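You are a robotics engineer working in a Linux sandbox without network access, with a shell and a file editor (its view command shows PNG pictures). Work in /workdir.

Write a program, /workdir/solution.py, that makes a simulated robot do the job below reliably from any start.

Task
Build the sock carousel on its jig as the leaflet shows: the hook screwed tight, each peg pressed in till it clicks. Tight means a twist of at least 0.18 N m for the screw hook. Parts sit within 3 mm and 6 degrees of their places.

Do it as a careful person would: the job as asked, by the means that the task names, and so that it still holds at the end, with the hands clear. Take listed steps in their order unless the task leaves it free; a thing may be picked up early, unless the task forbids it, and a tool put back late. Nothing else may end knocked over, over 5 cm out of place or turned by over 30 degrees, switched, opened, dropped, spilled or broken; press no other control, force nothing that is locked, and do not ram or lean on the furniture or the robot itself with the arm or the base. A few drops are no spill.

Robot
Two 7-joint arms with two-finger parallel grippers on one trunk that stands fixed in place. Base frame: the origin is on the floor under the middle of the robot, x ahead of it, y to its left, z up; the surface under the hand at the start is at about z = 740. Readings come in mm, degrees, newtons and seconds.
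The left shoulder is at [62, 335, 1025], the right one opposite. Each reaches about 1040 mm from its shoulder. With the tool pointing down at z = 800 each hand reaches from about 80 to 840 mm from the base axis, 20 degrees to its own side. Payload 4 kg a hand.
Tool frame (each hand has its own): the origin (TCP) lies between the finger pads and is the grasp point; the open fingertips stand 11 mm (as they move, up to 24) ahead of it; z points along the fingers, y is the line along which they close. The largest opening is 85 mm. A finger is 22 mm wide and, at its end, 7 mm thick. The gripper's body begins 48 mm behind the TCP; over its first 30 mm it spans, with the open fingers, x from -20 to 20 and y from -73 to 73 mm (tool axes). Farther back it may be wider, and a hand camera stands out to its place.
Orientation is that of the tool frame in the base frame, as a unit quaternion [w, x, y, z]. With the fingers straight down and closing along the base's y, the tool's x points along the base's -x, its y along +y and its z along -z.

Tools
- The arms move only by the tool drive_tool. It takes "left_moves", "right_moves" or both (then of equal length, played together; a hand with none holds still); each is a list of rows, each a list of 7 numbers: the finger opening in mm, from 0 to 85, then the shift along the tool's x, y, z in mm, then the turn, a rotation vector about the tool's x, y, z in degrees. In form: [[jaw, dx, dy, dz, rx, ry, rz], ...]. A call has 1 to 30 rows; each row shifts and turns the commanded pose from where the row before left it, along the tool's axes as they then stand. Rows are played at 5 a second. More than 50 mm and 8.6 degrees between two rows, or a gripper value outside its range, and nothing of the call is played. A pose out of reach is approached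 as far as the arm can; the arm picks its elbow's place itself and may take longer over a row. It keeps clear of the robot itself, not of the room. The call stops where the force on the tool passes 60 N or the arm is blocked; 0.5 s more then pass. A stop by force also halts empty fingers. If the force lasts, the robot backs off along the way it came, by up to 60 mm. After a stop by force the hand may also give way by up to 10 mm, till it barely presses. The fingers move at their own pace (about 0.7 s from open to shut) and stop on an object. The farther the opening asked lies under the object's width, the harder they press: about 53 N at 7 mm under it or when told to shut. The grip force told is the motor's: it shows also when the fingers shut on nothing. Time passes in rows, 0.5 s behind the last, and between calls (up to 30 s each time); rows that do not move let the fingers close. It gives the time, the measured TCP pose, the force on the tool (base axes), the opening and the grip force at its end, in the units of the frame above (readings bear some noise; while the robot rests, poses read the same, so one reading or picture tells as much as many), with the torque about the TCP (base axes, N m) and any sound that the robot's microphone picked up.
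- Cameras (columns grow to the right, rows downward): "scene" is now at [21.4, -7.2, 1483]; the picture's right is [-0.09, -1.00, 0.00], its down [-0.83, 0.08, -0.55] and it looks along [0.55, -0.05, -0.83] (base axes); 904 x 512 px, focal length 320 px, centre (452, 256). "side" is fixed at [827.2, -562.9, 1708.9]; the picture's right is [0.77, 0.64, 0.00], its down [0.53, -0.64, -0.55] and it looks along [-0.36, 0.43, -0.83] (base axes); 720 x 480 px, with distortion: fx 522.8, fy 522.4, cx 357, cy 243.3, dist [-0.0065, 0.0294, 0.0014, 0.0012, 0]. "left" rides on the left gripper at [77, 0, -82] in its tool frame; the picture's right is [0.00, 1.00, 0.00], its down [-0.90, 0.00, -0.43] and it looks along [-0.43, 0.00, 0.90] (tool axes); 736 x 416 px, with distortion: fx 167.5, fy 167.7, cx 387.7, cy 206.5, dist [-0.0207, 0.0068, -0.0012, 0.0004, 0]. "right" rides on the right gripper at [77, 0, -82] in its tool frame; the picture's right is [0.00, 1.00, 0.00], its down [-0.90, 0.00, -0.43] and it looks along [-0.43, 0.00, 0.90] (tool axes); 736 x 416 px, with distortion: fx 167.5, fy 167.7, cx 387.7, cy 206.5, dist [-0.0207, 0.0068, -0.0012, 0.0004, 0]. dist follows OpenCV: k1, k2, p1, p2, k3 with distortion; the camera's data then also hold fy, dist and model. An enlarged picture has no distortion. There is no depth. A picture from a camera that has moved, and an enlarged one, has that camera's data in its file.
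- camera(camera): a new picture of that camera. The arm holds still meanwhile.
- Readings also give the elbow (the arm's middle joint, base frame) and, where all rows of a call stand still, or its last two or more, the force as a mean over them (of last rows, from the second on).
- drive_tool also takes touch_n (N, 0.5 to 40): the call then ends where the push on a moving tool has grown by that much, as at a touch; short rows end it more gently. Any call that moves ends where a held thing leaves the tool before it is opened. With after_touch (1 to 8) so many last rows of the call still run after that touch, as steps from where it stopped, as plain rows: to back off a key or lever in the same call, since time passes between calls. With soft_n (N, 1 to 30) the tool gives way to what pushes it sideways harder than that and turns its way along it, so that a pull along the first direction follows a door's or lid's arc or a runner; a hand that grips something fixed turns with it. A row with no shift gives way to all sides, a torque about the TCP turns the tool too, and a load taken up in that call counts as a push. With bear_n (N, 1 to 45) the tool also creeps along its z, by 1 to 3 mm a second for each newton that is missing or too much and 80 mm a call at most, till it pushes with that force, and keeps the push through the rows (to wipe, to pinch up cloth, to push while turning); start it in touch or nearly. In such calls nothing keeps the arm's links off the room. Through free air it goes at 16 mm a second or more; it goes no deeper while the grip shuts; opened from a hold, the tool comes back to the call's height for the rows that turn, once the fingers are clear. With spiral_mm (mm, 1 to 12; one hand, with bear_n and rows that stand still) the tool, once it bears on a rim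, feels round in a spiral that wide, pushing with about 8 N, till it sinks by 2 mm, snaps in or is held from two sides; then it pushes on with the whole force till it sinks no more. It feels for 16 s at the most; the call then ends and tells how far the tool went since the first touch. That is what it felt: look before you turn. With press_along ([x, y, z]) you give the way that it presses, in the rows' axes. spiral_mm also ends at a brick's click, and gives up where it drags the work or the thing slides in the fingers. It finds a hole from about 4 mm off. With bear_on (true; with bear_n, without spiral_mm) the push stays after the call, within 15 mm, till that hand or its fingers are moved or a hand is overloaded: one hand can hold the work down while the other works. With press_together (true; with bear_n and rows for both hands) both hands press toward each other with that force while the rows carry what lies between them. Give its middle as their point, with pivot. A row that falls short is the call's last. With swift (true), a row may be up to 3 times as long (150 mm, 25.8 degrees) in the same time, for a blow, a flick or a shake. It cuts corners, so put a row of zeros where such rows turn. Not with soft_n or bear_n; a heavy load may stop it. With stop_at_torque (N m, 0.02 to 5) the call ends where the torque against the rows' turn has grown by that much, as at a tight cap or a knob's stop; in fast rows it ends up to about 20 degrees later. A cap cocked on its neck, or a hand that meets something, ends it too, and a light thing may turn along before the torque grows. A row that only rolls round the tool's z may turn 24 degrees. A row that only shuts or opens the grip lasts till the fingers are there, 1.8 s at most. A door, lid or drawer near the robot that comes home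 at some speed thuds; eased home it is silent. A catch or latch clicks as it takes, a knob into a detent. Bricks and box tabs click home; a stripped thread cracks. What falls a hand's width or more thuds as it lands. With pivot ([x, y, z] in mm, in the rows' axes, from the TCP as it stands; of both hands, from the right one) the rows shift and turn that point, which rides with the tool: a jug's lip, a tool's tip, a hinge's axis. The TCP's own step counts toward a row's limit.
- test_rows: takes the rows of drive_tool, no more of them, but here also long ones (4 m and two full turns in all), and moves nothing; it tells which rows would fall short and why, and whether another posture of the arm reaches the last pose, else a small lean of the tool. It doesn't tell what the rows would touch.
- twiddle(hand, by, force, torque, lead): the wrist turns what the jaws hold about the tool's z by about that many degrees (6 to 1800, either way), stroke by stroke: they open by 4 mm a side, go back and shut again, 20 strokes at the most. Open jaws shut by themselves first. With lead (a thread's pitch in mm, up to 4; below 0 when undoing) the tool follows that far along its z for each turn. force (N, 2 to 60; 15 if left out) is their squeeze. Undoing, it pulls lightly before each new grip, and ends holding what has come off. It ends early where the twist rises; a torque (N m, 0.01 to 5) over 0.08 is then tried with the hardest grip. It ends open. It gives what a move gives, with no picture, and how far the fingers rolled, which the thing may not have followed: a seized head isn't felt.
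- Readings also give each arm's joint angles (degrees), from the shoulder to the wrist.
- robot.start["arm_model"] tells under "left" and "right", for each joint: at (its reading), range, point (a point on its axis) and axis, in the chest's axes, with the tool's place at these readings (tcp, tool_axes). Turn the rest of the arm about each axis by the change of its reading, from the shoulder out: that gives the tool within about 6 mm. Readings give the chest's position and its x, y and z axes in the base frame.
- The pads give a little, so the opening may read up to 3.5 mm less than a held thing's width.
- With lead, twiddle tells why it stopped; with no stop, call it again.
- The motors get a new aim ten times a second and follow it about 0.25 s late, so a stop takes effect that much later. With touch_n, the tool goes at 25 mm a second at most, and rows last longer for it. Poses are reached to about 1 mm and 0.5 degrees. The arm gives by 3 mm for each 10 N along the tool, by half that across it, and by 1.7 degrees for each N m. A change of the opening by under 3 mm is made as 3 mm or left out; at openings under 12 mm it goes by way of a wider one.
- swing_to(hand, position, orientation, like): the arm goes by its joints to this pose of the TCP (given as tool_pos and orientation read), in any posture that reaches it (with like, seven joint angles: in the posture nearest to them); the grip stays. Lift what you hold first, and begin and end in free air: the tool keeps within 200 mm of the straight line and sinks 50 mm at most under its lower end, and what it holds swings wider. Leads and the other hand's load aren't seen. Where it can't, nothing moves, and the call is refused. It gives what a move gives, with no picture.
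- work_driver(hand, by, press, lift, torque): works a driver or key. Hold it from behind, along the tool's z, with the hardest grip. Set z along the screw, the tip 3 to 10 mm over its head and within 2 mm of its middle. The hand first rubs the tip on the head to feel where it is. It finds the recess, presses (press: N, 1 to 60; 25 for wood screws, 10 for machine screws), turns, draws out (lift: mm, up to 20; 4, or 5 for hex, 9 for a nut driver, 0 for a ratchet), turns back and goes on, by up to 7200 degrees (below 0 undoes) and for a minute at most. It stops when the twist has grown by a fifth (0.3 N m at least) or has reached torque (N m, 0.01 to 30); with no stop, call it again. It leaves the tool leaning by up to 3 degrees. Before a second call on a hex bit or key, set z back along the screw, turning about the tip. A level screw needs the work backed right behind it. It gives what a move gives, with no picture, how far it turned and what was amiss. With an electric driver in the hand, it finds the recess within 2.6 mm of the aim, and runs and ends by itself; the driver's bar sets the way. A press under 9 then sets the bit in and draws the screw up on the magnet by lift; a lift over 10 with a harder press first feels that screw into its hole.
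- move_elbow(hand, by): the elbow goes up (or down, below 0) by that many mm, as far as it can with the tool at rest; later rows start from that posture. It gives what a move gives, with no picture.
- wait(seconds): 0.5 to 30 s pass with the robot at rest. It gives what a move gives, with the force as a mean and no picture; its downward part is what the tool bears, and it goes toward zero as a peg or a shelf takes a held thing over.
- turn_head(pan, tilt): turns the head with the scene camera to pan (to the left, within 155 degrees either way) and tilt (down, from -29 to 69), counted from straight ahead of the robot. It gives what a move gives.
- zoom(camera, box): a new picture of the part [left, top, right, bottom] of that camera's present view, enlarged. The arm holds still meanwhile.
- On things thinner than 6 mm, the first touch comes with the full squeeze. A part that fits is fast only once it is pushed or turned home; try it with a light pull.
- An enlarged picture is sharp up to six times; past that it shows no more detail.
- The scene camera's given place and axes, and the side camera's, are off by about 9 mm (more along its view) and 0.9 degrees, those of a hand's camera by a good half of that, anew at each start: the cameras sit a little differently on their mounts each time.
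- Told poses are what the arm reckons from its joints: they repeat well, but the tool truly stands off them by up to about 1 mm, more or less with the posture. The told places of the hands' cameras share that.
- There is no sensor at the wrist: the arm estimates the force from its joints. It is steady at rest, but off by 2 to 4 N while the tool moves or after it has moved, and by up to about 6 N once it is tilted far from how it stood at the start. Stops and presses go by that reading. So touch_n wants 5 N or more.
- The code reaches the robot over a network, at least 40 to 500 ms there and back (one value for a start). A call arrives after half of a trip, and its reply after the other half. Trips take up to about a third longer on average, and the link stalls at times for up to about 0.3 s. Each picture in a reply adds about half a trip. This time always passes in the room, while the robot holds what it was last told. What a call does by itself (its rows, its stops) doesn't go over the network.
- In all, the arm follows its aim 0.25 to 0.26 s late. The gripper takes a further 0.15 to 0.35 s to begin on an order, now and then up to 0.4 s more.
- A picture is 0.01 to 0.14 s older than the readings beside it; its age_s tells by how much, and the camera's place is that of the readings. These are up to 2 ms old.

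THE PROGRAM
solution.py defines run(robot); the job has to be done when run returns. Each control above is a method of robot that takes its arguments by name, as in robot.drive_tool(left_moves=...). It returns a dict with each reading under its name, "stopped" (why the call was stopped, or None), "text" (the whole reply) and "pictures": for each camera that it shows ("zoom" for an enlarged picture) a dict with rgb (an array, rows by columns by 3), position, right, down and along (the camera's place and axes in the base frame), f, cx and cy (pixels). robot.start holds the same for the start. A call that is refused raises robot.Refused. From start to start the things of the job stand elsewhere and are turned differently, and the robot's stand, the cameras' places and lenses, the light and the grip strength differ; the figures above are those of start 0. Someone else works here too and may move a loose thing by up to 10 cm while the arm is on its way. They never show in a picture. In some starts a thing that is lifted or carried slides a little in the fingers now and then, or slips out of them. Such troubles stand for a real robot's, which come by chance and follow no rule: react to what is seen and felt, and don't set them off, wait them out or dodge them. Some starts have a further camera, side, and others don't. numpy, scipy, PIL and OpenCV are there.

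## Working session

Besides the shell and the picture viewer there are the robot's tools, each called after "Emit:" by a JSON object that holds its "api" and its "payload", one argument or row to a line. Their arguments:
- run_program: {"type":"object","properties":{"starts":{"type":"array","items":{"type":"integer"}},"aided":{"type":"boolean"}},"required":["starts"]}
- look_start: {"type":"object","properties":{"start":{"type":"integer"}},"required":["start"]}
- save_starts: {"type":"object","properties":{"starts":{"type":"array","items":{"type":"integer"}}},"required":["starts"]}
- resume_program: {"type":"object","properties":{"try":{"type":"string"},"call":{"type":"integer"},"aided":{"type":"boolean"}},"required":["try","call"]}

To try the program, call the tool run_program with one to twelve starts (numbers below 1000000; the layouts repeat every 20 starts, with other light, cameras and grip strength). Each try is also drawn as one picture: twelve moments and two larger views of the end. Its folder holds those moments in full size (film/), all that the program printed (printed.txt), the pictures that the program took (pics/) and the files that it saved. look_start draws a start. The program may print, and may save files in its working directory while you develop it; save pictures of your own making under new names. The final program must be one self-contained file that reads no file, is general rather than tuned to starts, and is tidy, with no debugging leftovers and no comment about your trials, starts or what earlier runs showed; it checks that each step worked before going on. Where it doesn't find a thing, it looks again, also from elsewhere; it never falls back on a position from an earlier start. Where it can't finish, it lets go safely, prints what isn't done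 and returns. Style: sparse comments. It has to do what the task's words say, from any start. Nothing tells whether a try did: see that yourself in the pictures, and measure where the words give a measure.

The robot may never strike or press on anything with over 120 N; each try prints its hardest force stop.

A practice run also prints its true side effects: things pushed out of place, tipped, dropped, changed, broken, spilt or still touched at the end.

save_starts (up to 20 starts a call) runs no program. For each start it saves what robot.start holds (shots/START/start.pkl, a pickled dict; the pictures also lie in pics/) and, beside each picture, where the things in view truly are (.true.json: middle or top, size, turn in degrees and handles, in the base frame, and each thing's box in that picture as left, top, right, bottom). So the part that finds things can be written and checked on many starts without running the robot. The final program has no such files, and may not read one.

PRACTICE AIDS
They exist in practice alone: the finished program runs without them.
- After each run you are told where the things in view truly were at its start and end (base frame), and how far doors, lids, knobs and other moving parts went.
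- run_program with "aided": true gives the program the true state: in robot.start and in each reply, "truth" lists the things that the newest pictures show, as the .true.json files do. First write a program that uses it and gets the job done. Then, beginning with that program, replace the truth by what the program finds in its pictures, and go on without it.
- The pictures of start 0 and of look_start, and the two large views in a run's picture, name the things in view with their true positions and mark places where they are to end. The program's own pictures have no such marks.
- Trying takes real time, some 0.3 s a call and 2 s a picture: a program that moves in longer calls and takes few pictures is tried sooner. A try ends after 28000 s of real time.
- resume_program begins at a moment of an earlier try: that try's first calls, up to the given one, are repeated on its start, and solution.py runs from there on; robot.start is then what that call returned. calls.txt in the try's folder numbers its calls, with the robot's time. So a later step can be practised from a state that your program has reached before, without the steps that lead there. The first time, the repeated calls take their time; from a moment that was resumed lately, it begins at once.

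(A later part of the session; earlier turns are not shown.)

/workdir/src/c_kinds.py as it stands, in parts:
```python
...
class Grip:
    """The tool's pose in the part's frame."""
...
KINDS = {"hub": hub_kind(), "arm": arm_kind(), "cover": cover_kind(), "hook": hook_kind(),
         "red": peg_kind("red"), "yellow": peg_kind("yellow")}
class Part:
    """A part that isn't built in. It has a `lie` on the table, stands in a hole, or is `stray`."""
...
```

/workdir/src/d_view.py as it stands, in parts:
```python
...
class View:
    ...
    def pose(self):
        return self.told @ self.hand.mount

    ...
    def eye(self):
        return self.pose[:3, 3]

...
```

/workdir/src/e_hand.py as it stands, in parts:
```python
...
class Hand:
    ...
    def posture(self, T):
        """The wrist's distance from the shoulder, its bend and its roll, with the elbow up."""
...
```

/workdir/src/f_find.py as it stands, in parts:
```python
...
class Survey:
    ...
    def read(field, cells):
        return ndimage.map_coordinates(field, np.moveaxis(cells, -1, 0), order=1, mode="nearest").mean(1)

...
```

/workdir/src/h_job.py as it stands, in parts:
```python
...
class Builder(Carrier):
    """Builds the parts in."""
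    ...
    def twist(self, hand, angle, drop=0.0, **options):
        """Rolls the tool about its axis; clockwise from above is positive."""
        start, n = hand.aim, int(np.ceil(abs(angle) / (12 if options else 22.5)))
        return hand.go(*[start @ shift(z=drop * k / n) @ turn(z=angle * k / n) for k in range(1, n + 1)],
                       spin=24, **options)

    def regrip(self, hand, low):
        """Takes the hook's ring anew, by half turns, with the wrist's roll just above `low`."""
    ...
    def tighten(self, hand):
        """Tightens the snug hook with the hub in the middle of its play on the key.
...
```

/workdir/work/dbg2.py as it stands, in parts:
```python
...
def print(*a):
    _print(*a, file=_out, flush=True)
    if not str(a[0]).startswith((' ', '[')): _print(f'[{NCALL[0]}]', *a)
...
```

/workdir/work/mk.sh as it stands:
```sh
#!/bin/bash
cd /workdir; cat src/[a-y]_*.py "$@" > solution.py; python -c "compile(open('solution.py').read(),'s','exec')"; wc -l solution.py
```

View /workdir/runs/061_start1039/film.png

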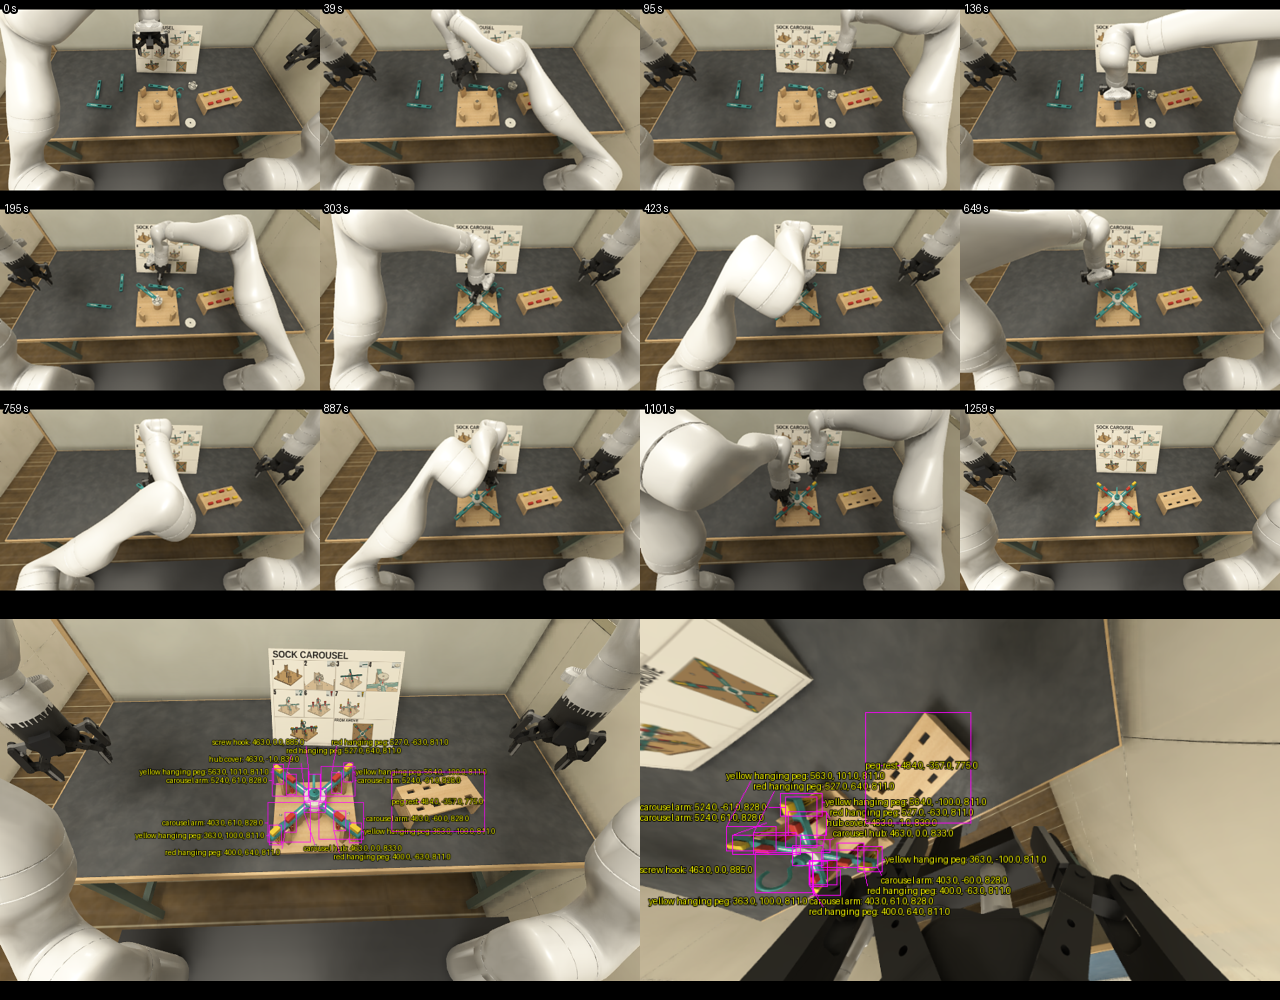

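```bash
cd /workdir && cat runs/061_start1039/printed.txt; awk '$2>380 && $2<800' runs/061_start1039/calls.txt | awk '{printf "%s:%.1f:%s ", $1,$2-p,substr($4,1,2); p=$2} END{print ""}' | fold -w 220; echo; cat work/dbg2.py
```

```text
Trying again: the hub isn't where it was.
Trying again: the hands can't meet to pass the hook.
Trying again: the hand was stopped while it turned the hook.
The carousel is built.
287:380.5:dr 288:3.4:dr 289:1.9:dr 290:4.0:dr 291:1.6:dr 292:3.5:dr 293:2.0:dr 294:3.5:dr 295:1.6:dr 296:3.5:dr 297:1.8:dr 298:3.6:dr 299:1.6:dr 300:3.5:dr 301:1.6:dr 302:3.8:dr 303:1.3:dr 304:3.6:dr 305:1.5:dr 306:5.8:d
r 307:1.4:dr 308:3.5:dr 309:1.6:dr 310:1.2:dr 311:1.4:dr 312:3.0:dr 313:1.8:dr 314:1.5:dr 315:0.8:dr 316:0.9:dr 317:1.4:dr 318:1.4:dr 319:1.1:dr 320:0.7:dr 321:1.0:dr 322:0.8:dr 323:1.0:dr 324:0.8:dr 325:0.9:dr 326:0.8:d
r 327:1.0:dr 328:0.8:dr 329:1.0:dr 330:0.7:dr 331:1.0:dr 332:0.8:dr 333:1.0:dr 334:0.7:dr 335:1.0:dr 336:1.0:dr 337:1.0:dr 338:0.8:dr 339:0.9:dr 340:0.8:dr 341:1.0:dr 342:0.8:dr 343:1.0:dr 344:0.7:dr 345:1.0:dr 346:0.8:d
r 347:1.0:dr 348:0.7:dr 349:1.0:dr 350:0.8:dr 351:1.0:dr 352:0.9:dr 353:1.0:dr 354:0.8:dr 355:1.0:dr 356:1.3:dr 357:1.4:dr 358:3.1:dr 359:1.7:dr 360:2.8:dr 361:1.8:dr 362:3.5:dr 363:1.6:dr 364:4.3:dr 365:1.5:dr 366:3.5:d
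r 367:1.8:dr 368:3.8:dr 369:2.0:dr 370:3.4:dr 371:1.8:dr 372:4.4:dr 373:2.0:dr 374:3.4:dr 375:1.8:dr 376:5.2:dr 377:1.8:dr 378:0.8:dr 379:0.9:dr 380:1.4:dr 381:1.2:dr 382:1.1:dr 383:0.7:dr 384:1.0:dr 385:0.8:dr 386:1.0:d
r 387:0.9:dr 388:0.9:dr 389:0.8:dr 390:1.0:dr 391:0.8:dr 392:1.0:dr 393:0.8:dr 394:0.9:dr 395:0.9:dr 396:1.8:dr 397:1.6:dr 398:1.0:dr 399:3.6:dr 400:1.0:dr 401:0.0:te 402:4.3:dr 403:1.4:dr 404:1.4:dr 405:0.1:te 406:3.3:d
r 407:0.1:zo 408:0.1:te 409:3.0:dr 410:0.0:zo 411:0.1:te 412:2.3:dr 413:0.1:te 414:2.8:dr 415:0.1:zo 416:0.1:te 417:2.2:dr 418:0.0:zo 419:1.6:te 420:3.3:dr 421:0.1:zo 422:0.1:te 423:2.9:dr 424:0.1:zo 425:0.1:te 426:2.0:d
r 427:0.1:zo 428:0.1:te 429:2.1:dr 430:0.1:zo 431:0.1:te 432:2.0:dr 433:0.1:zo 434:0.1:te 435:2.0:dr 436:0.1:zo 437:0.1:te 438:2.1:dr 439:0.1:zo 440:4.7:te 441:6.0:dr 442:0.1:te 443:3.8:dr 444:0.1:zo 445:0.1:te 446:2.2:d
r 447:0.1:zo 448:0.1:te 449:2.1:dr 450:0.1:zo 451:0.1:te 452:2.7:dr 453:0.1:zo 454:0.1:te 455:2.0:dr 456:0.1:zo 457:0.1:te 458:2.0:dr 459:0.1:zo 460:0.1:te 461:2.2:dr 462:0.0:zo 463:8.8:te 464:5.7:dr 465:0.1:te 466:3.9:d
r 467:0.1:zo 468:0.1:te 469:2.9:dr 470:0.1:zo 471:0.1:te 472:2.0:dr 473:0.1:zo 474:0.1:te 475:2.7:dr 476:0.1:zo 477:0.1:te 478:2.0:dr 479:0.1:zo 480:0.1:te 481:2.0:dr 482:0.0:zo 483:0.2:te 484:2.3:dr 485:0.1:zo 486:9.5:t
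e 487:6.0:dr 488:0.1:te 489:4.3:dr 490:0.1:zo 491:1.3:dr 492:2.7:dr 493:0.1:zo 494:1.8:dr 495:1.6:dr 496:3.5:dr 497:1.6:dr 498:1.2:dr 499:1.4:dr 500:2.8:dr 501:1.8:dr 502:1.4:dr 503:0.8:dr 504:1.0:dr 505:1.4:dr 506:1.6:d
r 507:1.0:dr 508:0.8:dr 509:0.9:dr 510:0.8:dr 511:1.0:dr 512:0.8:dr 513:1.0:dr 514:0.8:dr 515:1.0:dr 516:0.7:dr 517:1.0:dr 518:0.8:dr 519:1.0:dr 520:0.8:dr 521:1.0:dr 522:0.8:dr 523:1.0:dr 524:0.8:dr 525:0.9:dr 526:0.8:d
r 527:1.0:dr 528:0.8:dr 529:0.9:dr 530:0.8:dr 531:1.0:dr 532:0.8:dr 533:1.0:dr 534:0.7:dr 535:1.0:dr 536:0.8:dr 537:1.0:dr 538:0.8:dr 539:0.9:dr 540:0.8:dr 541:1.0:dr 542:0.8:dr 543:0.9:dr 544:1.4:dr 545:1.4:dr 546:3.6:d
r 547:1.6:dr 548:1.0:dr 549:1.9:dr 550:0.8:dr 551:1.0:dr 552:1.4:dr 553:1.2:dr 554:1.1:dr 555:0.8:dr 556:1.0:dr 557:0.8:dr 558:0.9:dr 559:0.8:dr 560:1.0:dr 561:0.8:dr 562:1.0:dr 563:0.8:dr 564:0.9:dr 565:0.8:dr 566:1.0:d
r 567:0.8:dr 568:0.9:dr 569:0.8:dr 570:1.0:dr 571:0.8:dr 572:1.0:dr 573:0.7:dr 574:1.0:dr 575:0.8:dr 576:1.0:dr 577:0.8:dr 578:1.2:dr 579:2.2:dr 580:1.5:dr 581:0.1:zo 582:0.4:te 583:3.0:dr 584:0.0:te 585:1.8:dr 586:0.1:z
o 



# ======== development only
import pickle, time, traceback, os
np.set_printoptions(precision=2, suppress=True, linewidth=200)
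VIEWS, FITS, STUDIES, TRUTH, JOB, LAST, REL, STATES = [], [], [], [], [], {}, {}, {}
def ps(T): return f"{T[:3,3]} rv{rotvec(T)}"
def dump(): pickle.dump(dict(views=VIEWS, fits=FITS, truth=TRUTH, states=STATES, studies=STUDIES), open('log2.pkl', 'wb'))
NCALL = [0]; SABOTAGE = False
_out = open('trace.txt', 'w'); _print = print
def print(*a):
    _print(*a, file=_out, flush=True)
    if not str(a[0]).startswith((' ', '[')): _print(f'[{NCALL[0]}]', *a)
NAMES = {'hub': 'carousel hub', 'arm': 'carousel arm', 'cover': 'hub cover', 'hook': 'screw hook', 'red peg': 'red', 'yellow peg': 'yellow'}
def _kn(k): return next(n for n in KINDS if KINDS[n] is k)
def _sh(s): return (s.solids, s.corners)
def _wrap():
    global fit, stray_pose, traces, sits
    z0, d0, f0, s0, tr0, si0 = Hand.zoom, Hand.drive, fit, stray_pose, traces, sits
    def zoom(self, middle, share):
        v = z0(self, middle, share); v.n = len(VIEWS)
        VIEWS.append(dict(png=cv2.imencode('.jpg', v.rgb, [1, 97])[1], f=v.f, centre=v.centre, told=v.told, pose=v.pose, solids=v.mask.solids, corners=v.mask.corners, side=self.side, grey=self.grey, gap=self.gap, call=NCALL[0], truth=LAST.get('truth')))
        return v
    def drive(self, rows, **o):
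        r = d0(self, rows, **o)
        st = str(r['stopped'])
        if r['stopped'] or r.get('heard') or 'out of reach' in r['text']:
            st = 'touch' if 'changed by as much' in st else 'torque' if 'torque grew' in st else st[:150]
            print(f"      [{NCALL[0]}] t{r['t']} {self.side} {self.pose[:3,3]} F{self.read('force')} gap {self.gap} heard {r.get('heard')} {'OUT OF REACH' if 'out of reach' in r['text'] else ''} {st}")
        return r
    def fit2(views, shape, T, spread=FLAT, reaches=FINE):
        T2, s = f0(views, shape, T, spread, reaches)
        who = [f.name for f in traceback.extract_stack()[-7:-1]]
        v = views[0]
        if not {'lying', 'refine', 'stray_pose'} & set(who):
            p, _ = v.visible(shape, T2)
            who = [w for w in who if w not in ('match', 'best_lie', 'sits', 'sits2', '<listcomp>', '<genexpr>')][-1]
            FITS.append(dict(view=v.n, who=who, T0=T, T=T2, share=s, px=v.project(apply(T2, p)).astype(np.float32)))
            e = sum(w.explained(shape, T2) for w in views)
            print(f"    v{v.n} {who} {ps(inv(T) @ T2)} {s:.2f} x {e[0] / (e[1] + 1e-6):.2f}")
        return T2, s
    def stray(views, kind, spot, alike):
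        t = time.time(); r = s0(views, kind, spot, alike)
        STUDIES.append(dict(what='stray', views=[(v.n, _sh(v.mask)) for v in views], kind=_kn(kind), spot=spot, alike=_sh(alike), r=r))
        tru = [(x['centre'], x['tilt']) for v in views for x in VIEWS[v.n]['truth'] or [] if x['name'].startswith(NAMES[kind.name])]
        tru = min(tru, key=lambda x: np.linalg.norm(spot - x[0]), default=None)
        print(f"  study#{len(STUDIES) - 1} {kind.name} v{views[0].n}.. spot {spot.round()} score {r[0]:.2f}", r[1] is not None and f"mid {apply(r[1], (kind.shape.cloud.min(0) + kind.shape.cloud.max(0)) / 2)} tilt {tilt(r[1]):.0f}", 'true', tru, f'{time.time() - t:.0f}s')
        return r
    def traces2(views, colour, alike):
        r = tr0(views, colour, alike)
        STUDIES.append(dict(what='traces', views=[(v.n, _sh(v.mask)) for v in views], colour=colour, alike=_sh(alike), r=r))
        print(f"  traces#{len(STUDIES) - 1} {colour}", [x.round().tolist() for x in r])
        return r
    Hand.zoom, Hand.drive, fit, stray_pose, traces = zoom, drive, fit2, stray, traces2
    def traced(cls, name, after=None):
        f = getattr(cls, name)
        def g(self, *a, **k):
            tag = ' '.join(x.side if isinstance(x, Hand) else x.kind.name + (f'#{self.seats.index(x)}' if isinstance(x, Seat) else '') if hasattr(x, 'kind') else '' for x in a)
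            print(f"[{NCALL[0]}] t{LAST.get('t')} {name} {tag}")
            r = f(self, *a, **k)
            if after: after(self, r, *a)
            return r
        setattr(cls, name, g)
    traced(Bench, 'survey', lambda j, r: print('   ', [(p.kind.name, *p.pose[:3, 3].round().astype(int).tolist(), round(tilt(p.pose))) for p in j.loose if p.lie or tilt(p.pose) > 5 or p.kind.shape is not PEG], ''.join(p.kind.name[0] for p in j.loose if p.kind.shape is PEG), 'missing', [k.name for k in j.missing()]))
    traced(Bench, 'review', lambda j, r: print('   ', ''.join('.fD'[s.filled + s.done] for s in j.seats)))
    traced(Bench, 'calibrate', lambda j, r, h: print('   mount', ps(h.mount), 'jig', ps(inv(j.jig) @ h.jig)))
    traced(Carrier, 'grasp', lambda j, h, *a: print('    pick', h.side, h.part.kind.name, h.pose[:3, 3], 'gap', h.read('finger_gap'), 'lean', round(tilt(h.pose @ FLIP)), 'posture', np.round(h.posture(h.pose))))
    traced(Builder, 'insert', lambda j, r, h, *a: print('    miss', (h.pose - r @ h.hold.pose @ h.bias)[:3, 3], 'F', h.force, 'posture', np.round(h.posture(h.pose))))
    for n in ('pass_on', 'set_down', 'extract'): traced(Carrier, n)
    traced(Builder, 'screw'); traced(Builder, 'press')
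    sw = Hand.swing
    def swing(self, T, j):
        a = self.read('joint angles'); sw(self, T, j); print('  swing', self.side, a, '->', self.read('joint angles'), self.reply['stopped'])
    Hand.swing = swing
    t0 = Builder.twist
    def twist(self, hand, angle, *a, **k):
        r = t0(self, hand, angle, *a, **k)
        if angle > 0: print(f"      twist {angle:.0f} {hand.pose[:3,3]} F{hand.force} Tz {hand.read('torque')[2]} j7 {hand.read('joint angles')[6]} gap {hand.read('finger_gap')} elbow {hand.read('elbow')}")
        if LAST.get('truth') and (angle in (-78, 3.8, 40) or angle == 4 and hand.read('torque')[2] > .3):
            tr = self.robot._r.zoom(camera=hand.side, box=[0, 0, 736, 416])['truth']
            print(f"      YAW after {angle}", [(x['name'][-3:], int(x['yaw'] % 90 - 45)) for x in tr if x['centre'][2] > 820 and x['name'][-3:] in ('hub', 'arm')])
        return r
    Builder.twist = twist
_wrap()
def tpose(r, side):
    w, x, y, z = r[side + '_orientation']; T = shift(*r[side + '_tool_pos']); T[:3, :3] = Rotation.from_quat([x, y, z, w]).as_matrix(); return T
def watch(r, name):
    TRUTH.append(dict(call=NCALL[0], t=r.get('t'), left=tpose(r, 'left'), right=tpose(r, 'right'), gaps=(r['left_finger_gap'], r['right_finger_gap']), truth=r['truth']))
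    for h in JOB[0].hands:
        if not h.part: REL.pop(h.side, None); continue
        T = tpose(r, h.side)
        c = [t for t in r['truth'] if t['name'].startswith(NAMES[h.part.kind.name])]
        if not c: continue
        e = apply(T @ inv(h.hold.pose), (h.part.kind.shape.cloud.min(0) + h.part.kind.shape.cloud.max(0)) / 2)
        t = min(c, key=lambda t: np.linalg.norm(e - t['centre'])); q = apply(inv(T), t['centre'])
        if h.side in REL and np.linalg.norm(q - REL[h.side]) > 2.2: print(f"      TRUTH [{NCALL[0]}] {h.side} {t['name']} in hand {REL[h.side]} -> {q} at {t['centre']} tilt {t['tilt']} gap {r[h.side + '_finger_gap']}"); REL[h.side] = q
        REL.setdefault(h.side, q)
def _pp(p): return p and (_kn(p.kind), p.pose, p.kind.lies.index(p.lie) if p.lie else None, p.stray)
def state(j):
    return pickle.loads(pickle.dumps(dict(jig=j.jig, rest=j.rest, leaflet=j.leaflet, seats=[(s.filled, s.done, s.place) for s in j.seats], loose=[_pp(p) for p in j.loose], doubted=j.doubted,
        hands=[dict(mount=h.mount, bias=h.bias, jig=h.jig, jaw=h.jaw, part=_pp(h.part), hold=h.part and (h.hold.pose, h.hold.width), lens={k: h.lens[k] for k in ('f', 'cx', 'cy')}) for h in j.hands])))
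for _n in ('advance', 'withdraw'):
    def _w(f):
        def g(self, *a): STATES[NCALL[0]] = state(self); return f(self, *a)
        return g
    setattr(Builder, _n, _w(getattr(Builder, _n)))
_init = Bench.__init__
def _i(self, robot): _init(self, robot); JOB.append(self)
Bench.__init__ = _i
KNOWN = [1692.5, 1672.7, 1613.5, 1613.6, 1659.7, 1679.1, 1718.5, 1693.1, 1664.7, 1680.0, 1660.8, 1686.6, 1713.0, 1671.3, 1698.2, 1660.8, 1642.6, 1395.3, 1478.7, 1563.4]
SAB = dict(on=False, left=0, part=None, rows=None)
def sabotage(k):
    """test drops: the fingers are opened on the way"""
    h = JOB[0].holder()
    if not SAB['on'] or not h or f'{h.side}_moves' not in k: return
    rng = SAB['rng']
    if SAB['part'] is not h.part:
        SAB['part'], SAB['rows'] = h.part, None
        SAB['near'] = None
        if SAB['left'] and rng.random() < SAB_P[h.part.kind.name]:
            if rng.random() < SAB_NEAR: SAB['near'] = rng.uniform(120, 230)
            else: SAB['rows'] = int(rng.integers(*SAB_ROWS)) + 3 * (h.part.kind.shape is PEG)
    rows = k[f'{h.side}_moves'] = [list(r) for r in k[f'{h.side}_moves']]
    if SAB['near'] and 'touch_n' not in k and h.pose[2, 3] > 0:
        T = h.aim
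        for i, r in enumerate(rows):
            T = T @ nudge(r[1:])
            if np.linalg.norm((T - JOB[0].jig)[:2, 3]) < SAB['near'] and np.linalg.norm((T - h.aim)[:2, 3]) > 20: SAB['rows'], SAB['near'] = i, None; break
    if SAB['rows'] is None: return
    if 'touch_n' in k: SAB['rows'] = None; return
    if SAB['rows'] < len(rows):
        for r in rows[SAB['rows']:]: r[0] = min(85, h.hold.width + 25)
        print(f'SABOTAGE {h.part.kind.name} row {SAB["rows"]}/{len(rows)} from {h.pose[:3, 3]}'); SAB['rows'] = None; SAB['left'] -= 1
        h.jaw = rows[-1][0]; SAB['fell'] = h
    else: SAB['rows'] -= len(rows)
_ch = Hand.check_hold
def _check(self):
    if SAB.get('fell') is self:
        SAB['fell'] = None; self.grip(0)
    _ch(self)
Hand.check_hold = _check
SAB_P = {'hub': .15, 'arm': .05, 'cover': .25, 'hook': .25, 'red peg': .3, 'yellow peg': .4}; SAB_ROWS = (0, 6); SAB_NEAR = .8
class Spy:
    def __init__(self, robot): self._r = robot; self.start = robot.start; self.Refused = robot.Refused
    def __getattr__(self, name):
        f = getattr(self._r, name)
        def g(**k):
            NCALL[0] += 1
            if name == 'drive_tool' and JOB: sabotage(k)
            r = f(**k)
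            LAST.update({x: r[x] for x in ('t', 'truth') if x in r})
            if 'truth' in r and 'left_tool_pos' in r and JOB: watch(r, name)
            if name == 'test_rows' and 'would fall short' in r['text']: print('      TEST', r['text'][:260].replace('\n', ' '))
            return r
        return g
_run = run
def run(robot):
    t = time.time()
    sig = round(float(np.sum(robot.start['pictures']['left']['position'])), 1)
    if SABOTAGE and sig not in KNOWN: SAB.update(on=True, left=3, rng=np.random.default_rng(int(sig * 10)))
    try: _run(Spy(robot))
    finally: dump(); print(f'real {time.time() - t:.0f}s robot {LAST.get("t")} calls {NCALL[0]} views {len(VIEWS)}')
```

```bash
cd /workdir && cat work/exp_tight.py | head -80; cat work/tq.py | head -40; cat work/rs.py | head -40
```

```text
PUSH = 20
def run(robot):
    side = 'left'
    def step(tag, rows, jaw=0, look=True):
        r = robot.drive_tool(**{side + '_moves': [[jaw, *x] for x in rows]})
        st = r['stopped']
        r = robot.drive_tool(**{side + '_moves': [[jaw, 0, 0, 0, 0, 0, 0]] * 2})
        y = {}
        for x in robot.zoom(camera=side, box=[0, 0, 736, 416])['truth'] if look else []:
            if x['centre'][2] > 815: y.setdefault(x['name'][-4:], []).append(int(x['yaw']) if x['name'][-3:] not in ('hub', 'arm') else int((x['yaw']) % 90 - 45))
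        print(tag, r[side + '_tool_pos'][2], r[side + '_force'][2], r[side + '_torque'][2], *y.values(), (st or '')[:60])
    step('start', [[0, 0, 0, 0, 0, 0]])
    step('back', [[0, 0, 0, 0, 0, -19.5]] * 4)
    step('mid', [[0, 0, 0, 0, 0, 3.8]])
    step('push', [[0, 0, PUSH / 4, 0, 0, 0]] * 4)
    step('40', [[0, 0, 0, 0, 0, 20]] * 2)
    for k in range(14):
        step('tw', [[0, 0, 0, 0, 0, 4]] * 2)
    step('open', [[0, 0, 0, 0, 0, 0]] * 4, 40)
# usage: tq.py run name-prefix [from to]: truth changes of things
import pickle,sys,glob,numpy as np
L=pickle.load(open(glob.glob(f'/workdir/runs/{sys.argv[1]}*')[0]+'/log2.pkl','rb'))
a,b=(int(x) for x in sys.argv[3:5]) if len(sys.argv)>3 else (0,9999)
last=None
for e in L['truth']:
    c=sorted((tuple(int(x) for x in t['centre']),t['tilt']) for t in e['truth'] if t['name'].startswith(sys.argv[2]))
    if c and a<=e['call']<=b and (last is None or any(min(np.abs(np.subtract(x[0],y[0])).max() for y in last)>2 for x in c)):
        print(e['call'],e['t'],[x for x in c if last is None or min(np.abs(np.subtract(x[0],y[0])).max() for y in last)>2],'L',e['left'][:3,3].round(),'R',e['right'][:3,3].round(),e['gaps']); last=c
import sys,time; sys.path.insert(0,'work')
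from tk import *
class FR:
    def __init__(s,k): s.start=pickle.load(open(f'shots/{k}/start.pkl','rb'))
def mkpart(p): return p and Part(KINDS[p[0]],p[1],KINDS[p[0]].lies[p[2]] if p[2] is not None else None,p[3])
def restore(run,call,k=0):
    L=pickle.load(open(f'runs/{run}/log2.pkl','rb')); S=L['states'][call]
    job=Builder(FR(k)); job.jig,job.rest,job.leaflet=S['jig'],S['rest'],S['leaflet']
    for s,(f,d,p) in zip(job.seats,S['seats']): s.filled,s.done,s.place=f,d,p
    job.loose=[mkpart(p) for p in S['loose']]
    for h,e in zip(job.hands,S['hands']):
        h.mount,h.bias,h.jig,h.jaw=e['mount'],e['bias'],e['jig'],e['jaw']; h.part=mkpart(e['part'])
        if h.part: h.hold=Grip(*e['hold'])
    return job,L
```

```bash
cd /workdir && cat > work/probe_t.py <<'E'


def run(robot):
    np.set_printoptions(precision=2, suppress=True, linewidth=200)
    h = Hand.__new__(Hand)
    h.robot, h.side, h.sign, h.reply, h.jaw, h.clicks = robot, 'left', 1, robot.start, 0.0, 0
    h.shoulder = np.array([62.0, 335.0, 1025.0]); h.aim = h.pose
    h.part, h.hold, h.misses = Part(KINDS['hook'], np.eye(4)), Grip(np.eye(4), 7), 0
    d0 = Hand.drive
    def drive(self, rows, **o):
        r = d0(self, rows, **o); m = np.sum(rows, 0)
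        print(f"t{r['t']} dz {m[3]:.1f} rz {m[6]:.0f} p{self.pose[:3,3]} F{self.force} T{self.read('torque')} j{np.round(self.read('joint angles')).astype(int)} gap {self.read('finger_gap')}", r.get('heard') or '', (r['stopped'] or '')[:90])
        return r
    Hand.drive = drive
    job = Builder.__new__(Builder)
    try:
        for _ in range(4):
            job.regrip(h, -20)
            free = job.twist(h, h.posture(h.aim)[2] + 95, 0.7, stop_at_torque=0.3)
            if not free and job.tighten(h):
                print('tight'); break
    except Mishap as m:
        print('mishap', m)
E
work/mk.sh work/probe_t.py
```

```text
2224 solution.py
```

Emit:
{"api": "resume_program", "payload": {
  "try": "061_start1039",
  "call": 375
}}

```text
start 1039: the program ran to its end; ended at 579 s after 39 calls; force stops 0; side effects: pc hook is still touched; picture: runs/062_start1039/film.png
truly, at the start (base frame, mm): carousel hub middle [621.0, -234.0, 763.0], turned 16.0 degrees; carousel arm middle [484.0, 346.0, 746.0], turned -99.0 degrees; carousel arm middle [611.0, 376.0, 746.0], turned 4.0 degrees; carousel arm middle [620.0, -19.0, 746.0], turned 79.0 degrees; carousel arm middle [665.0, 233.0, 746.0], turned -177.0 degrees; hub cover middle [357.0, -180.0, 745.0], turned -92.0 degrees; red hanging peg middle [437.0, -291.0, 787.0], turned -76.0 degrees; yellow hanging peg middle [507.0, -325.0, 787.0], turned -76.0 degrees; red hanging peg middle [519.0, -374.0, 787.0], turned -76.0 degrees; yellow hanging peg middle [473.0, -437.0, 787.0], turned -76.0 degrees; red hanging peg middle [449.0, -340.0, 787.0], turned -76.0 degrees; yellow hanging peg middle [495.0, -277.0, 787.0], turned -76.0 degrees; red hanging peg middle [461.0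, -388.0, 787.0], turned -76.0 degrees; yellow hanging peg middle [531.0, -423.0, 787.0], turned -76.0 degrees; screw hook middle [572.0, -143.0, 751.0], turned 77.0 degrees; peg rest middle [484.0, -357.0, 775.0], turned -76.0 degrees
truly, at the end (base frame, mm): carousel hub middle [464.0, 0.0, 833.0], turned 44.0 degrees; carousel arm middle [402.0, -60.0, 828.0], turned -136.0 degrees; carousel arm middle [524.0, 61.0, 828.0], turned 45.0 degrees; carousel arm middle [524.0, -61.0, 828.0], turned -46.0 degrees; carousel arm middle [403.0, 61.0, 828.0], turned 135.0 degrees; hub cover middle [464.0, 1.0, 839.0], turned 112.0 degrees; red hanging peg middle [437.0, -291.0, 787.0], turned -76.0 degrees; yellow hanging peg middle [507.0, -325.0, 787.0], turned -76.0 degrees; red hanging peg middle [519.0, -374.0, 787.0], turned -76.0 degrees; yellow hanging peg middle [473.0, -437.0, 787.0], turned -76.0 degrees; red hanging peg middle [449.0, -340.0, 787.0], turned -76.0 degrees; yellow hanging peg middle [495.0, -277.0, 787.0], turned -76.0 degrees; red hanging peg middle [461.0, -388.0, 787.0], turned -76.0 degrees; yellow hanging peg middle [531.0, -423.0, 787.0], turned -76.0 degrees; screw hook middle [463.0, 0.0, 885.0], turned -135.0 degrees; peg rest middle [484.0, -357.0, 775.0], turned -76.0 degrees
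3.4  -1.3 901.5] F[-6.7  5.1 29.9] T[-0.36, 0.36, 0.21] j[ 64  40  42  85 -29  66  89] gap 7.2  
t561.9 dz 0.0 rz 4 p[463.5  -1.3 901.5] F[-6.4  6.1 30.3] T[-0.29, 0.41, 0.29] j[ 63  40  42  85 -29  66  92] gap 7.2  
t562.9 dz 0.0 rz 0 p[463.5  -1.3 901.5] F[-6.2  6.2 29.9] T[-0.28, 0.41, 0.23] j[ 63  40  42  85 -29  66  92] gap 7.2  
t563.7 dz 0.0 rz 4 p[463.4  -1.1 901.4] F[-6.5  3.9 31.2] T[-0.07, 0.4, 0.27] j[ 63  40  41  85 -28  65  96] gap 7.2  
t564.7 dz 0.0 rz 0 p[463.4  -1.1 901.4] F[-6.4  4.2 30.9] T[-0.11, 0.41, 0.19] j[ 63  40  41  85 -28  65  96] gap 7.2  
t565.5 dz 0.0 rz 4 p[463.4  -1.2 901.4] F[-7.1  4.4 31.7] T[0.11, 0.45, 0.37] j[ 62  40  40  84 -27  65  99] gap 7.2  
t566.5 dz 0.0 rz 0 p[463.4  -1.2 901.4] F[-7.   4.5 31.6] T[0.11, 0.44, 0.29] j[ 62  40  40  84 -27  65  99] gap 7.2  
t567.2 dz 0.0 rz 4 p[463.3  -1.1 901.4] F[-5.6  5.7 31.4] T[-0.08, 0.82, 0.37] j[ 61  40  39  84 -26  65 102] gap 7.2  
t568.2 dz 0.0 rz 0 p[463.3  -1.1 901.4] F[-5.6  5.8 31.4] T[-0.08, 0.83, 0.32] j[ 61  40  39  85 -26  65 102] gap 7.2  
t569.0 dz 0.0 rz 4 p[463.4  -1.1 901.4] F[-6.5  5.4 30.1] T[-0.11, 0.71, 0.41] j[ 61  40  39  84 -27  65 106] gap 7.2  
t570.0 dz 0.0 rz 0 p[463.4  -1.1 901.4] F[-6.7  5.7 30.5] T[-0.09, 0.68, 0.34] j[ 61  40  39  84 -27  65 106] gap 7.2  
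t570.8 dz 0.0 rz 4 p[463.4  -1.1 901.3] F[-7.2  4.1 30.5] T[-0.05, 0.61, 0.56] j[ 61  40  38  84 -26  65 109] gap 7.6  
t571.8 dz 0.0 rz 0 p[463.3  -1.1 901.3] F[-7.2  4.2 30.4] T[-0.03, 0.6, 0.47] j[ 61  40  38  84 -26  65 110] gap 7.6  
t572.5 dz 0.0 rz 4 p[463.4  -1.1 901.3] F[-7.1  5.2 31.7] T[-0.07, 0.86, 0.59] j[ 60  39  36  84 -25  65 113] gap 7.6  
t573.5 dz 0.0 rz 0 p[463.4  -1.1 901.3] F[-7.1  5.3 31.7] T[-0.06, 0.85, 0.49] j[ 60  39  36  84 -25  65 113] gap 7.6  
t574.3 dz 0.0 rz 4 p[463.3  -1.1 901.3] F[-7.1  5.9 31.7] T[-0.32, 0.93, 0.69] j[ 60  39  35  84 -24  65 116] gap 7.6  
t575.3 dz 0.0 rz 0 p[463.3  -1.1 901.3] F[-7.   6.1 31.7] T[-0.32, 0.91, 0.56] j[ 60  39  35  84 -24  65 116] gap 7.6  
t576.1 dz 0.0 rz 4 p[463.4  -1.1 901.3] F[-6.9  4.6 31.9] T[-0.12, 0.94, 0.8] j[ 59  39  34  84 -23  65 119] gap 7.6  
t577.0 dz 0.0 rz 0 p[463.4  -1.1 901.3] F[-6.8  4.8 31.9] T[-0.14, 0.92, 0.69] j[ 59  39  34  84 -23  65 119] gap 7.6  
t577.8 dz 0.0 rz -3 p[463.3  -1.1 901.2] F[-6.7  5.3 31.7] T[0.05, 0.77, 0.32] j[ 60  39  35  84 -23  64 117] gap 7.2  
t579.0 dz -17.5 rz 0 p[463.1  -1.  901.4] F[ 0.6 -0.6  0.9] T[-0.18, 0.51, 0.42] j[ 59  39  34  84 -23  65 116] gap 7.2  
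tight
```

```bash
cd /workdir && work/mk.sh && md5sum solution.py bak/solution_061.py && cut -c1-170 runs/062_start1039/printed.txt
```

```text
2201 solution.py
0cf5a1527e45380212554d847653d6c6  solution.py
0cf5a1527e45380212554d847653d6c6  bak/solution_061.py
t543.2 dz 0.7 rz 180 p[462.6  -0.9 901.9] F[-0.9 -0.4 -0.7] T[-0.19, -0.01, -0.14] j[ 69  44  54  85 -36  70 105] gap 6.8  stopped in row 14 (left hand): the torque grew 
t545.0 dz 0.0 rz -78 p[463.1  -1.1 902.4] F[1.4 0.9 1.4] T[-0.09, 0.16, 0.05] j[ 77  56  77  85 -54  82  39] gap 6.8  
t545.8 dz 0.0 rz 4 p[462.7  -0.9 902.4] F[ 0.8  1.1 -0.1] T[-0.24, 0.35, 0.06] j[ 77  55  76  85 -53  82  42] gap 6.8  
t546.8 dz 0.0 rz 0 p[462.9  -0.8 902.3] F[-0.1  1.1 -0.6] T[-0.24, 0.42, 0.05] j[ 77  55  76  85 -53  82  42] gap 6.8  
t548.2 dz 10.0 rz 0 p[463.   -0.9 902.2] F[-1.2  1.8 17. ] T[-0.04, 0.66, 0.05] j[ 76  55  76  85 -53  82  42] gap 6.8  
t549.4 dz 8.2 rz 0 p[463.2  -0.9 902.1] F[-4.9  3.4 31.5] T[0.0, 0.7, 0.05] j[ 76  55  76  85 -53  81  42] gap 6.8  
t550.4 dz 0.0 rz 40 p[462.9  -1.3 901.8] F[-8.3  4.9 30.7] T[-0.02, 0.27, 0.2] j[ 67  43  50  85 -34  68  69] gap 6.8  
t551.2 dz 0.0 rz 4 p[463.   -1.3 901.8] F[-5.7  4.5 30.4] T[-0.05, 0.58, 0.21] j[ 66  42  48  85 -33  67  72] gap 6.8  
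t552.2 dz 0.0 rz 0 p[463.   -1.3 901.8] F[-5.2  4.7 30.7] T[-0.12, 0.57, 0.19] j[ 67  42  48  85 -33  67  72] gap 6.8  
t553.0 dz 0.0 rz 4 p[463.1  -1.4 901.8] F[-5.7  3.2 32. ] T[0.21, 0.67, 0.15] j[ 66  42  47  85 -32  67  76] gap 6.8  
t554.0 dz 0.0 rz 0 p[463.2  -1.4 901.8] F[-5.6  3.2 31.7] T[0.19, 0.65, 0.11] j[ 66  42  47  85 -32  67  76] gap 6.8  
t554.8 dz 0.0 rz 4 p[463.6  -1.4 901.5] F[-6.6  4.8 31.4] T[0.03, 0.37, 0.15] j[ 65  42  46  85 -32  67  79] gap 6.8  
t555.8 dz 0.0 rz 0 p[463.6  -1.4 901.5] F[-6.2  4.8 30.9] T[0.03, 0.4, 0.11] j[ 65  42  46  85 -32  67  79] gap 6.8  
t556.6 dz 0.0 rz 4 p[463.6  -1.4 901.5] F[-5.9  4.5 30.6] T[-0.13, 0.74, 0.2] j[ 65  41  45  85 -31  66  82] gap 6.8  
t557.5 dz 0.0 rz 0 p[463.6  -1.4 901.5] F[-5.8  4.5 30.6] T[-0.1, 0.73, 0.16] j[ 65  41  45  85 -31  66  82] gap 6.8  
t558.3 dz 0.0 rz 4 p[463.5  -1.3 901.5] F[-6.2  4.8 30.2] T[-0.23, 0.6, 0.18] j[ 64  41  44  85 -30  66  85] gap 6.8  
t559.3 dz 0.0 rz 0 p[463.5  -1.3 901.5] F[-6.1  4.8 30.1] T[-0.22, 0.6, 0.14] j[ 64  41  44  85 -30  66  85] gap 6.8  
t560.1 dz 0.0 rz 4 p[463.4  -1.3 901.5] F[-6.7  4.9 29.8] T[-0.37, 0.36, 0.27] j[ 64  40  42  85 -29  66  89] gap 7.2  
t561.1 dz 0.0 rz 0 p[463.4  -1.3 901.5] F[-6.7  5.1 29.9] T[-0.36, 0.36, 0.21] j[ 64  40  42  85 -29  66  89] gap 7.2  
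t561.9 dz 0.0 rz 4 p[463.5  -1.3 901.5] F[-6.4  6.1 30.3] T[-0.29, 0.41, 0.29] j[ 63  40  42  85 -29  66  92] gap 7.2  
t562.9 dz 0.0 rz 0 p[463.5  -1.3 901.5] F[-6.2  6.2 29.9] T[-0.28, 0.41, 0.23] j[ 63  40  42  85 -29  66  92] gap 7.2  
t563.7 dz 0.0 rz 4 p[463.4  -1.1 901.4] F[-6.5  3.9 31.2] T[-0.07, 0.4, 0.27] j[ 63  40  41  85 -28  65  96] gap 7.2  
t564.7 dz 0.0 rz 0 p[463.4  -1.1 901.4] F[-6.4  4.2 30.9] T[-0.11, 0.41, 0.19] j[ 63  40  41  85 -28  65  96] gap 7.2  
t565.5 dz 0.0 rz 4 p[463.4  -1.2 901.4] F[-7.1  4.4 31.7] T[0.11, 0.45, 0.37] j[ 62  40  40  84 -27  65  99] gap 7.2  
t566.5 dz 0.0 rz 0 p[463.4  -1.2 901.4] F[-7.   4.5 31.6] T[0.11, 0.44, 0.29] j[ 62  40  40  84 -27  65  99] gap 7.2  
t567.2 dz 0.0 rz 4 p[463.3  -1.1 901.4] F[-5.6  5.7 31.4] T[-0.08, 0.82, 0.37] j[ 61  40  39  84 -26  65 102] gap 7.2  
t568.2 dz 0.0 rz 0 p[463.3  -1.1 901.4] F[-5.6  5.8 31.4] T[-0.08, 0.83, 0.32] j[ 61  40  39  85 -26  65 102] gap 7.2  
t569.0 dz 0.0 rz 4 p[463.4  -1.1 901.4] F[-6.5  5.4 30.1] T[-0.11, 0.71, 0.41] j[ 61  40  39  84 -27  65 106] gap 7.2  
t570.0 dz 0.0 rz 0 p[463.4  -1.1 901.4] F[-6.7  5.7 30.5] T[-0.09, 0.68, 0.34] j[ 61  40  39  84 -27  65 106] gap 7.2  
t570.8 dz 0.0 rz 4 p[463.4  -1.1 901.3] F[-7.2  4.1 30.5] T[-0.05, 0.61, 0.56] j[ 61  40  38  84 -26  65 109] gap 7.6  
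t571.8 dz 0.0 rz 0 p[463.3  -1.1 901.3] F[-7.2  4.2 30.4] T[-0.03, 0.6, 0.47] j[ 61  40  38  84 -26  65 110] gap 7.6  
t572.5 dz 0.0 rz 4 p[463.4  -1.1 901.3] F[-7.1  5.2 31.7] T[-0.07, 0.86, 0.59] j[ 60  39  36  84 -25  65 113] gap 7.6  
t573.5 dz 0.0 rz 0 p[463.4  -1.1 901.3] F[-7.1  5.3 31.7] T[-0.06, 0.85, 0.49] j[ 60  39  36  84 -25  65 113] gap 7.6  
t574.3 dz 0.0 rz 4 p[463.3  -1.1 901.3] F[-7.1  5.9 31.7] T[-0.32, 0.93, 0.69] j[ 60  39  35  84 -24  65 116] gap 7.6  
t575.3 dz 0.0 rz 0 p[463.3  -1.1 901.3] F[-7.   6.1 31.7] T[-0.32, 0.91, 0.56] j[ 60  39  35  84 -24  65 116] gap 7.6  
t576.1 dz 0.0 rz 4 p[463.4  -1.1 901.3] F[-6.9  4.6 31.9] T[-0.12, 0.94, 0.8] j[ 59  39  34  84 -23  65 119] gap 7.6  
t577.0 dz 0.0 rz 0 p[463.4  -1.1 901.3] F[-6.8  4.8 31.9] T[-0.14, 0.92, 0.69] j[ 59  39  34  84 -23  65 119] gap 7.6  
t577.8 dz 0.0 rz -3 p[463.3  -1.1 901.2] F[-6.7  5.3 31.7] T[0.05, 0.77, 0.32] j[ 60  39  35  84 -23  64 117] gap 7.2  
t579.0 dz -17.5 rz 0 p[463.1  -1.  901.4] F[ 0.6 -0.6  0.9] T[-0.18, 0.51, 0.42] j[ 59  39  34  84 -23  65 116] gap 7.2  
tight
```

```bash
cd /workdir && python - <<'E'
import numpy as np
# end truth copied from run 061: hub, 4 arms, cover, hook, 4 red, 4 yellow as (x, y, yaw)
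D={
1036:[(513,50,137),(575,111,44),(452,111,135),(453,-11,-135),(574,-10,-45),(513,51,0),(513,50,0),(451,-13,46),(577,114,45),(450,114,138),(577,-13,137),(413,151,-44),(614,-50,137),(414,-50,47),(615,150,45)],
1037:[(363,1,-45),(302,-60,-135),(424,61,45),(303,61,135),(424,-60,-45),(363,0,0),(363,1,0),(300,-63,43),(427,64,43),(427,-63,-46),(300,64,-46),(464,-100,-46),(263,101,134),(263,-99,44),(464,100,43)],
1038:[(614,100,-135),(673,162,45),(554,40,-135),(674,40,-45),(552,161,135),(614,100,0),(613,100,0),(676,164,46),(677,37,-45),(551,37,46),(549,163,-45),(513,200,-45),(714,0,-45),(514,0,46),(713,201,45)],
1039:[(463,0,44),(403,-60,-135),(524,61,46),(524,-61,-44),(403,61,135),(463,-1,0),(463,0,0),(400,-63,47),(527,64,48),(400,64,-43),(527,-63,-43),(363,100,-42),(564,-100,-45),(363,-100,46),(563,101,47)],
1040:[(513,50,136),(453,-10,-135),(574,111,45),(574,-10,-45),(453,111,134),(513,50,0),(513,50,0),(577,114,46),(577,-13,134),(451,-13,44),(450,114,-46),(414,-50,44),(414,151,-46),(614,150,46),(614,-50,-46)],
1041:[(413,0,-135),(352,-61,-135),(353,61,135),(474,-60,-45),(474,60,45),(412,0,0),(413,0,0),(349,-63,44),(477,63,45),(350,64,-46),(477,-63,-46),(313,100,-46),(513,-100,134),(313,-100,43),(514,100,44)],
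1042:[(363,-50,48),(303,11,134),(302,-111,-136),(424,11,44),(425,-111,-45),(363,-51,0),(363,-50,0),(299,-113,-136),(300,14,-43),(427,14,47),(427,-114,-44),(464,-150,-44),(262,-149,47),(264,51,137),(465,50,47)],
1043:[(413,50,-139),(474,111,46),(474,-11,-44),(353,111,136),(352,-11,-134),(414,50,0),(412,50,0),(477,114,-136),(350,114,-44),(349,-13,46),(477,-14,-43),(313,-51,46),(514,-50,136),(513,151,45),(313,150,-44)],
1044:[(414,0,-135),(475,61,45),(474,-61,-45),(353,-60,-136),(353,61,135),(414,-1,0),(413,0,0),(478,64,48),(477,-64,-44),(350,64,-43),(350,-63,-134),(514,-101,136),(313,-99,46),(313,100,-42),(515,101,47)],
1045:[(363,150,135),(424,211,45),(302,89,-135),(425,89,-45),(302,210,135),(362,150,0),(363,150,0),(299,86,-136),(427,214,45),(427,86,-45),(300,213,136),(464,250,46),(263,49,46),(464,50,-46),(263,249,136)],
1046:[(513,50,138),(574,-10,-46),(452,-11,-136),(574,111,44),(452,111,134),(514,49,0),(513,51,0),(577,114,45),(577,-13,-47),(450,-13,43),(450,114,-47),(412,-50,43),(413,151,-48),(614,150,44),(613,-51,-48)],
1047:[(363,100,-43),(303,161,135),(302,39,-136),(424,40,-45),(424,161,45),(363,99,0),(363,101,0),(426,37,-45),(300,164,133),(426,164,47),(299,36,-136),(463,0,-47),(262,0,-134),(463,201,49),(263,201,133)]}
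R=[0]+[86.1]*4+[0,0]+[90.3]*4+[142.2]*4
for k,v in D.items():
    v=np.array(v,float); c=np.round((v[0,:2]-(13.4,0))/50)*50+(13.4,0.2)
    d=v[:,:2]-c; off=np.hypot(*(np.abs(d)-np.array(R)[:,None]/2**.5).T)
    a=np.abs(v[:,2]%90-45); a[5:7]=0
    print(k,'worst mm %.1f'%off.max(),'worst deg',a.max())
E
python - <<'E'
import glob,cv2,numpy as np
rows=[]
for s in (1037,1042):
    f=sorted(glob.glob(f'/workdir/runs/061_start{s}/film/*.png'))[-1]
    im=cv2.imread(f); print(f,im.shape)
    hsv=cv2.cvtColor(im,cv2.COLOR_BGR2HSV); m=((hsv[...,0]<5)|(hsv[...,0]>175))&(hsv[...,1]>150)&(hsv[...,2]>90)
    ys,xs=np.nonzero(m[im.shape[0]//3:]); x,y=int(np.median(xs)),int(np.median(ys))+im.shape[0]//3
    rows.append(cv2.resize(im[y-65:y+65,x-80:x+80],None,fx=4,fy=4,interpolation=cv2.INTER_CUBIC))
cv2.imwrite('/workdir/work/m.png',np.hstack(rows))
E
```

```text
1036 worst mm 1.6 worst deg 3.0
1037 worst mm 1.4 worst deg 2.0
1038 worst mm 1.6 worst deg 1.0
1039 worst mm 1.3 worst deg 3.0
1040 worst mm 1.6 worst deg 1.0
1041 worst mm 1.4 worst deg 2.0
1042 worst mm 1.6 worst deg 3.0
1043 worst mm 1.4 worst deg 4.0
1044 worst mm 1.4 worst deg 3.0
1045 worst mm 1.8 worst deg 1.0
1046 worst mm 1.3 worst deg 3.0
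1047 worst mm 1.4 worst deg 4.0
/workdir/runs/061_start1037/film/11_1259s.png (400, 640, 3)
/workdir/runs/061_start1042/film/11_1385s.png (400, 640, 3)
```

View /workdir/work/m.png

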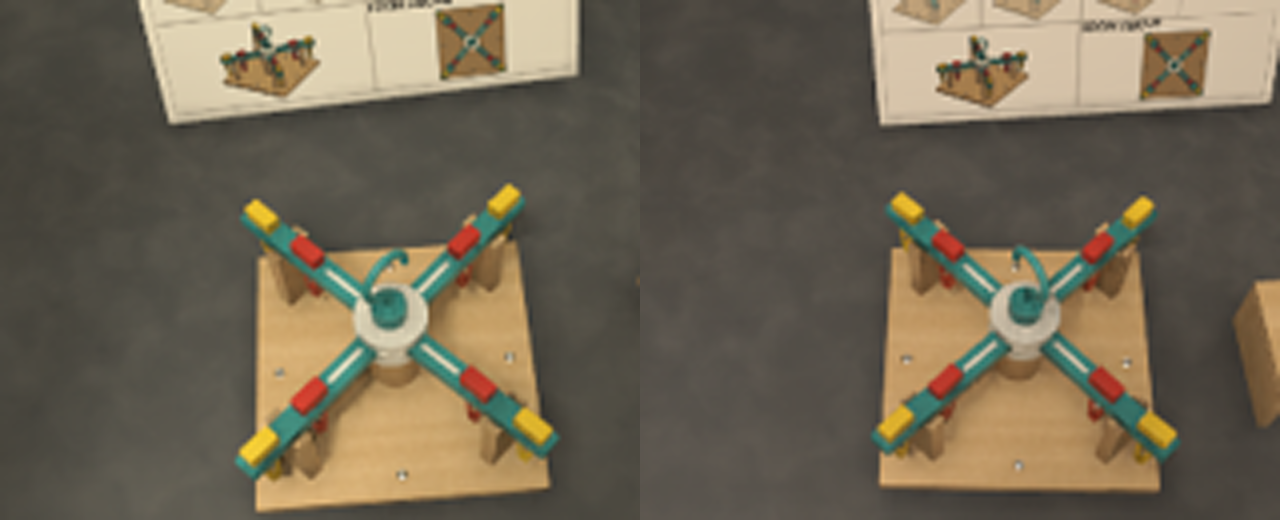

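```bash
cd /workdir && cmp solution.py runs/061_start1047/solution.py && echo "same as tried"; grep -nE "open\(|pickle|truth|imwrite|imread|\.save|import " solution.py; grep -n "print(" solution.py; grep -niE "#.*(start [0-9]|trial|run [0-9]|debug|todo)" solution.py; tail -9 solution.py
```

```text
same as tried
5:from copy import copy
6:from functools import cache, cached_property, partial
7:from itertools import islice, product
9:import cv2
10:import numpy as np
11:from scipy import ndimage
12:from scipy.optimize import linear_sum_assignment
13:from scipy.spatial.transform import Rotation
1010:def footprint(shape, T, half):
1043:            own = footprint(shape, turn(z=yaw), half)
1044:            band = footprint(rim, turn(z=yaw), half) if rim else grown(own, 13) - grown(own, 3)
2177:                print(f"Trying again: {mishap}.")
2191:                print(f"Clearing up: {mishap}.")
2198:        print("The carousel is built.")
2200:        print(f"Stopped: {reason}. Not done:", ", ".join(seat.kind.name for seat in job.seats if not seat.done))

def run(robot):
    job = Builder(robot)
    try:
        job.build()
        print("The carousel is built.")
    except GiveUp as reason:
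        print(f"Stopped: {reason}. Not done:", ", ".join(seat.kind.name for seat in job.seats if not seat.done))
    job.finish()
```

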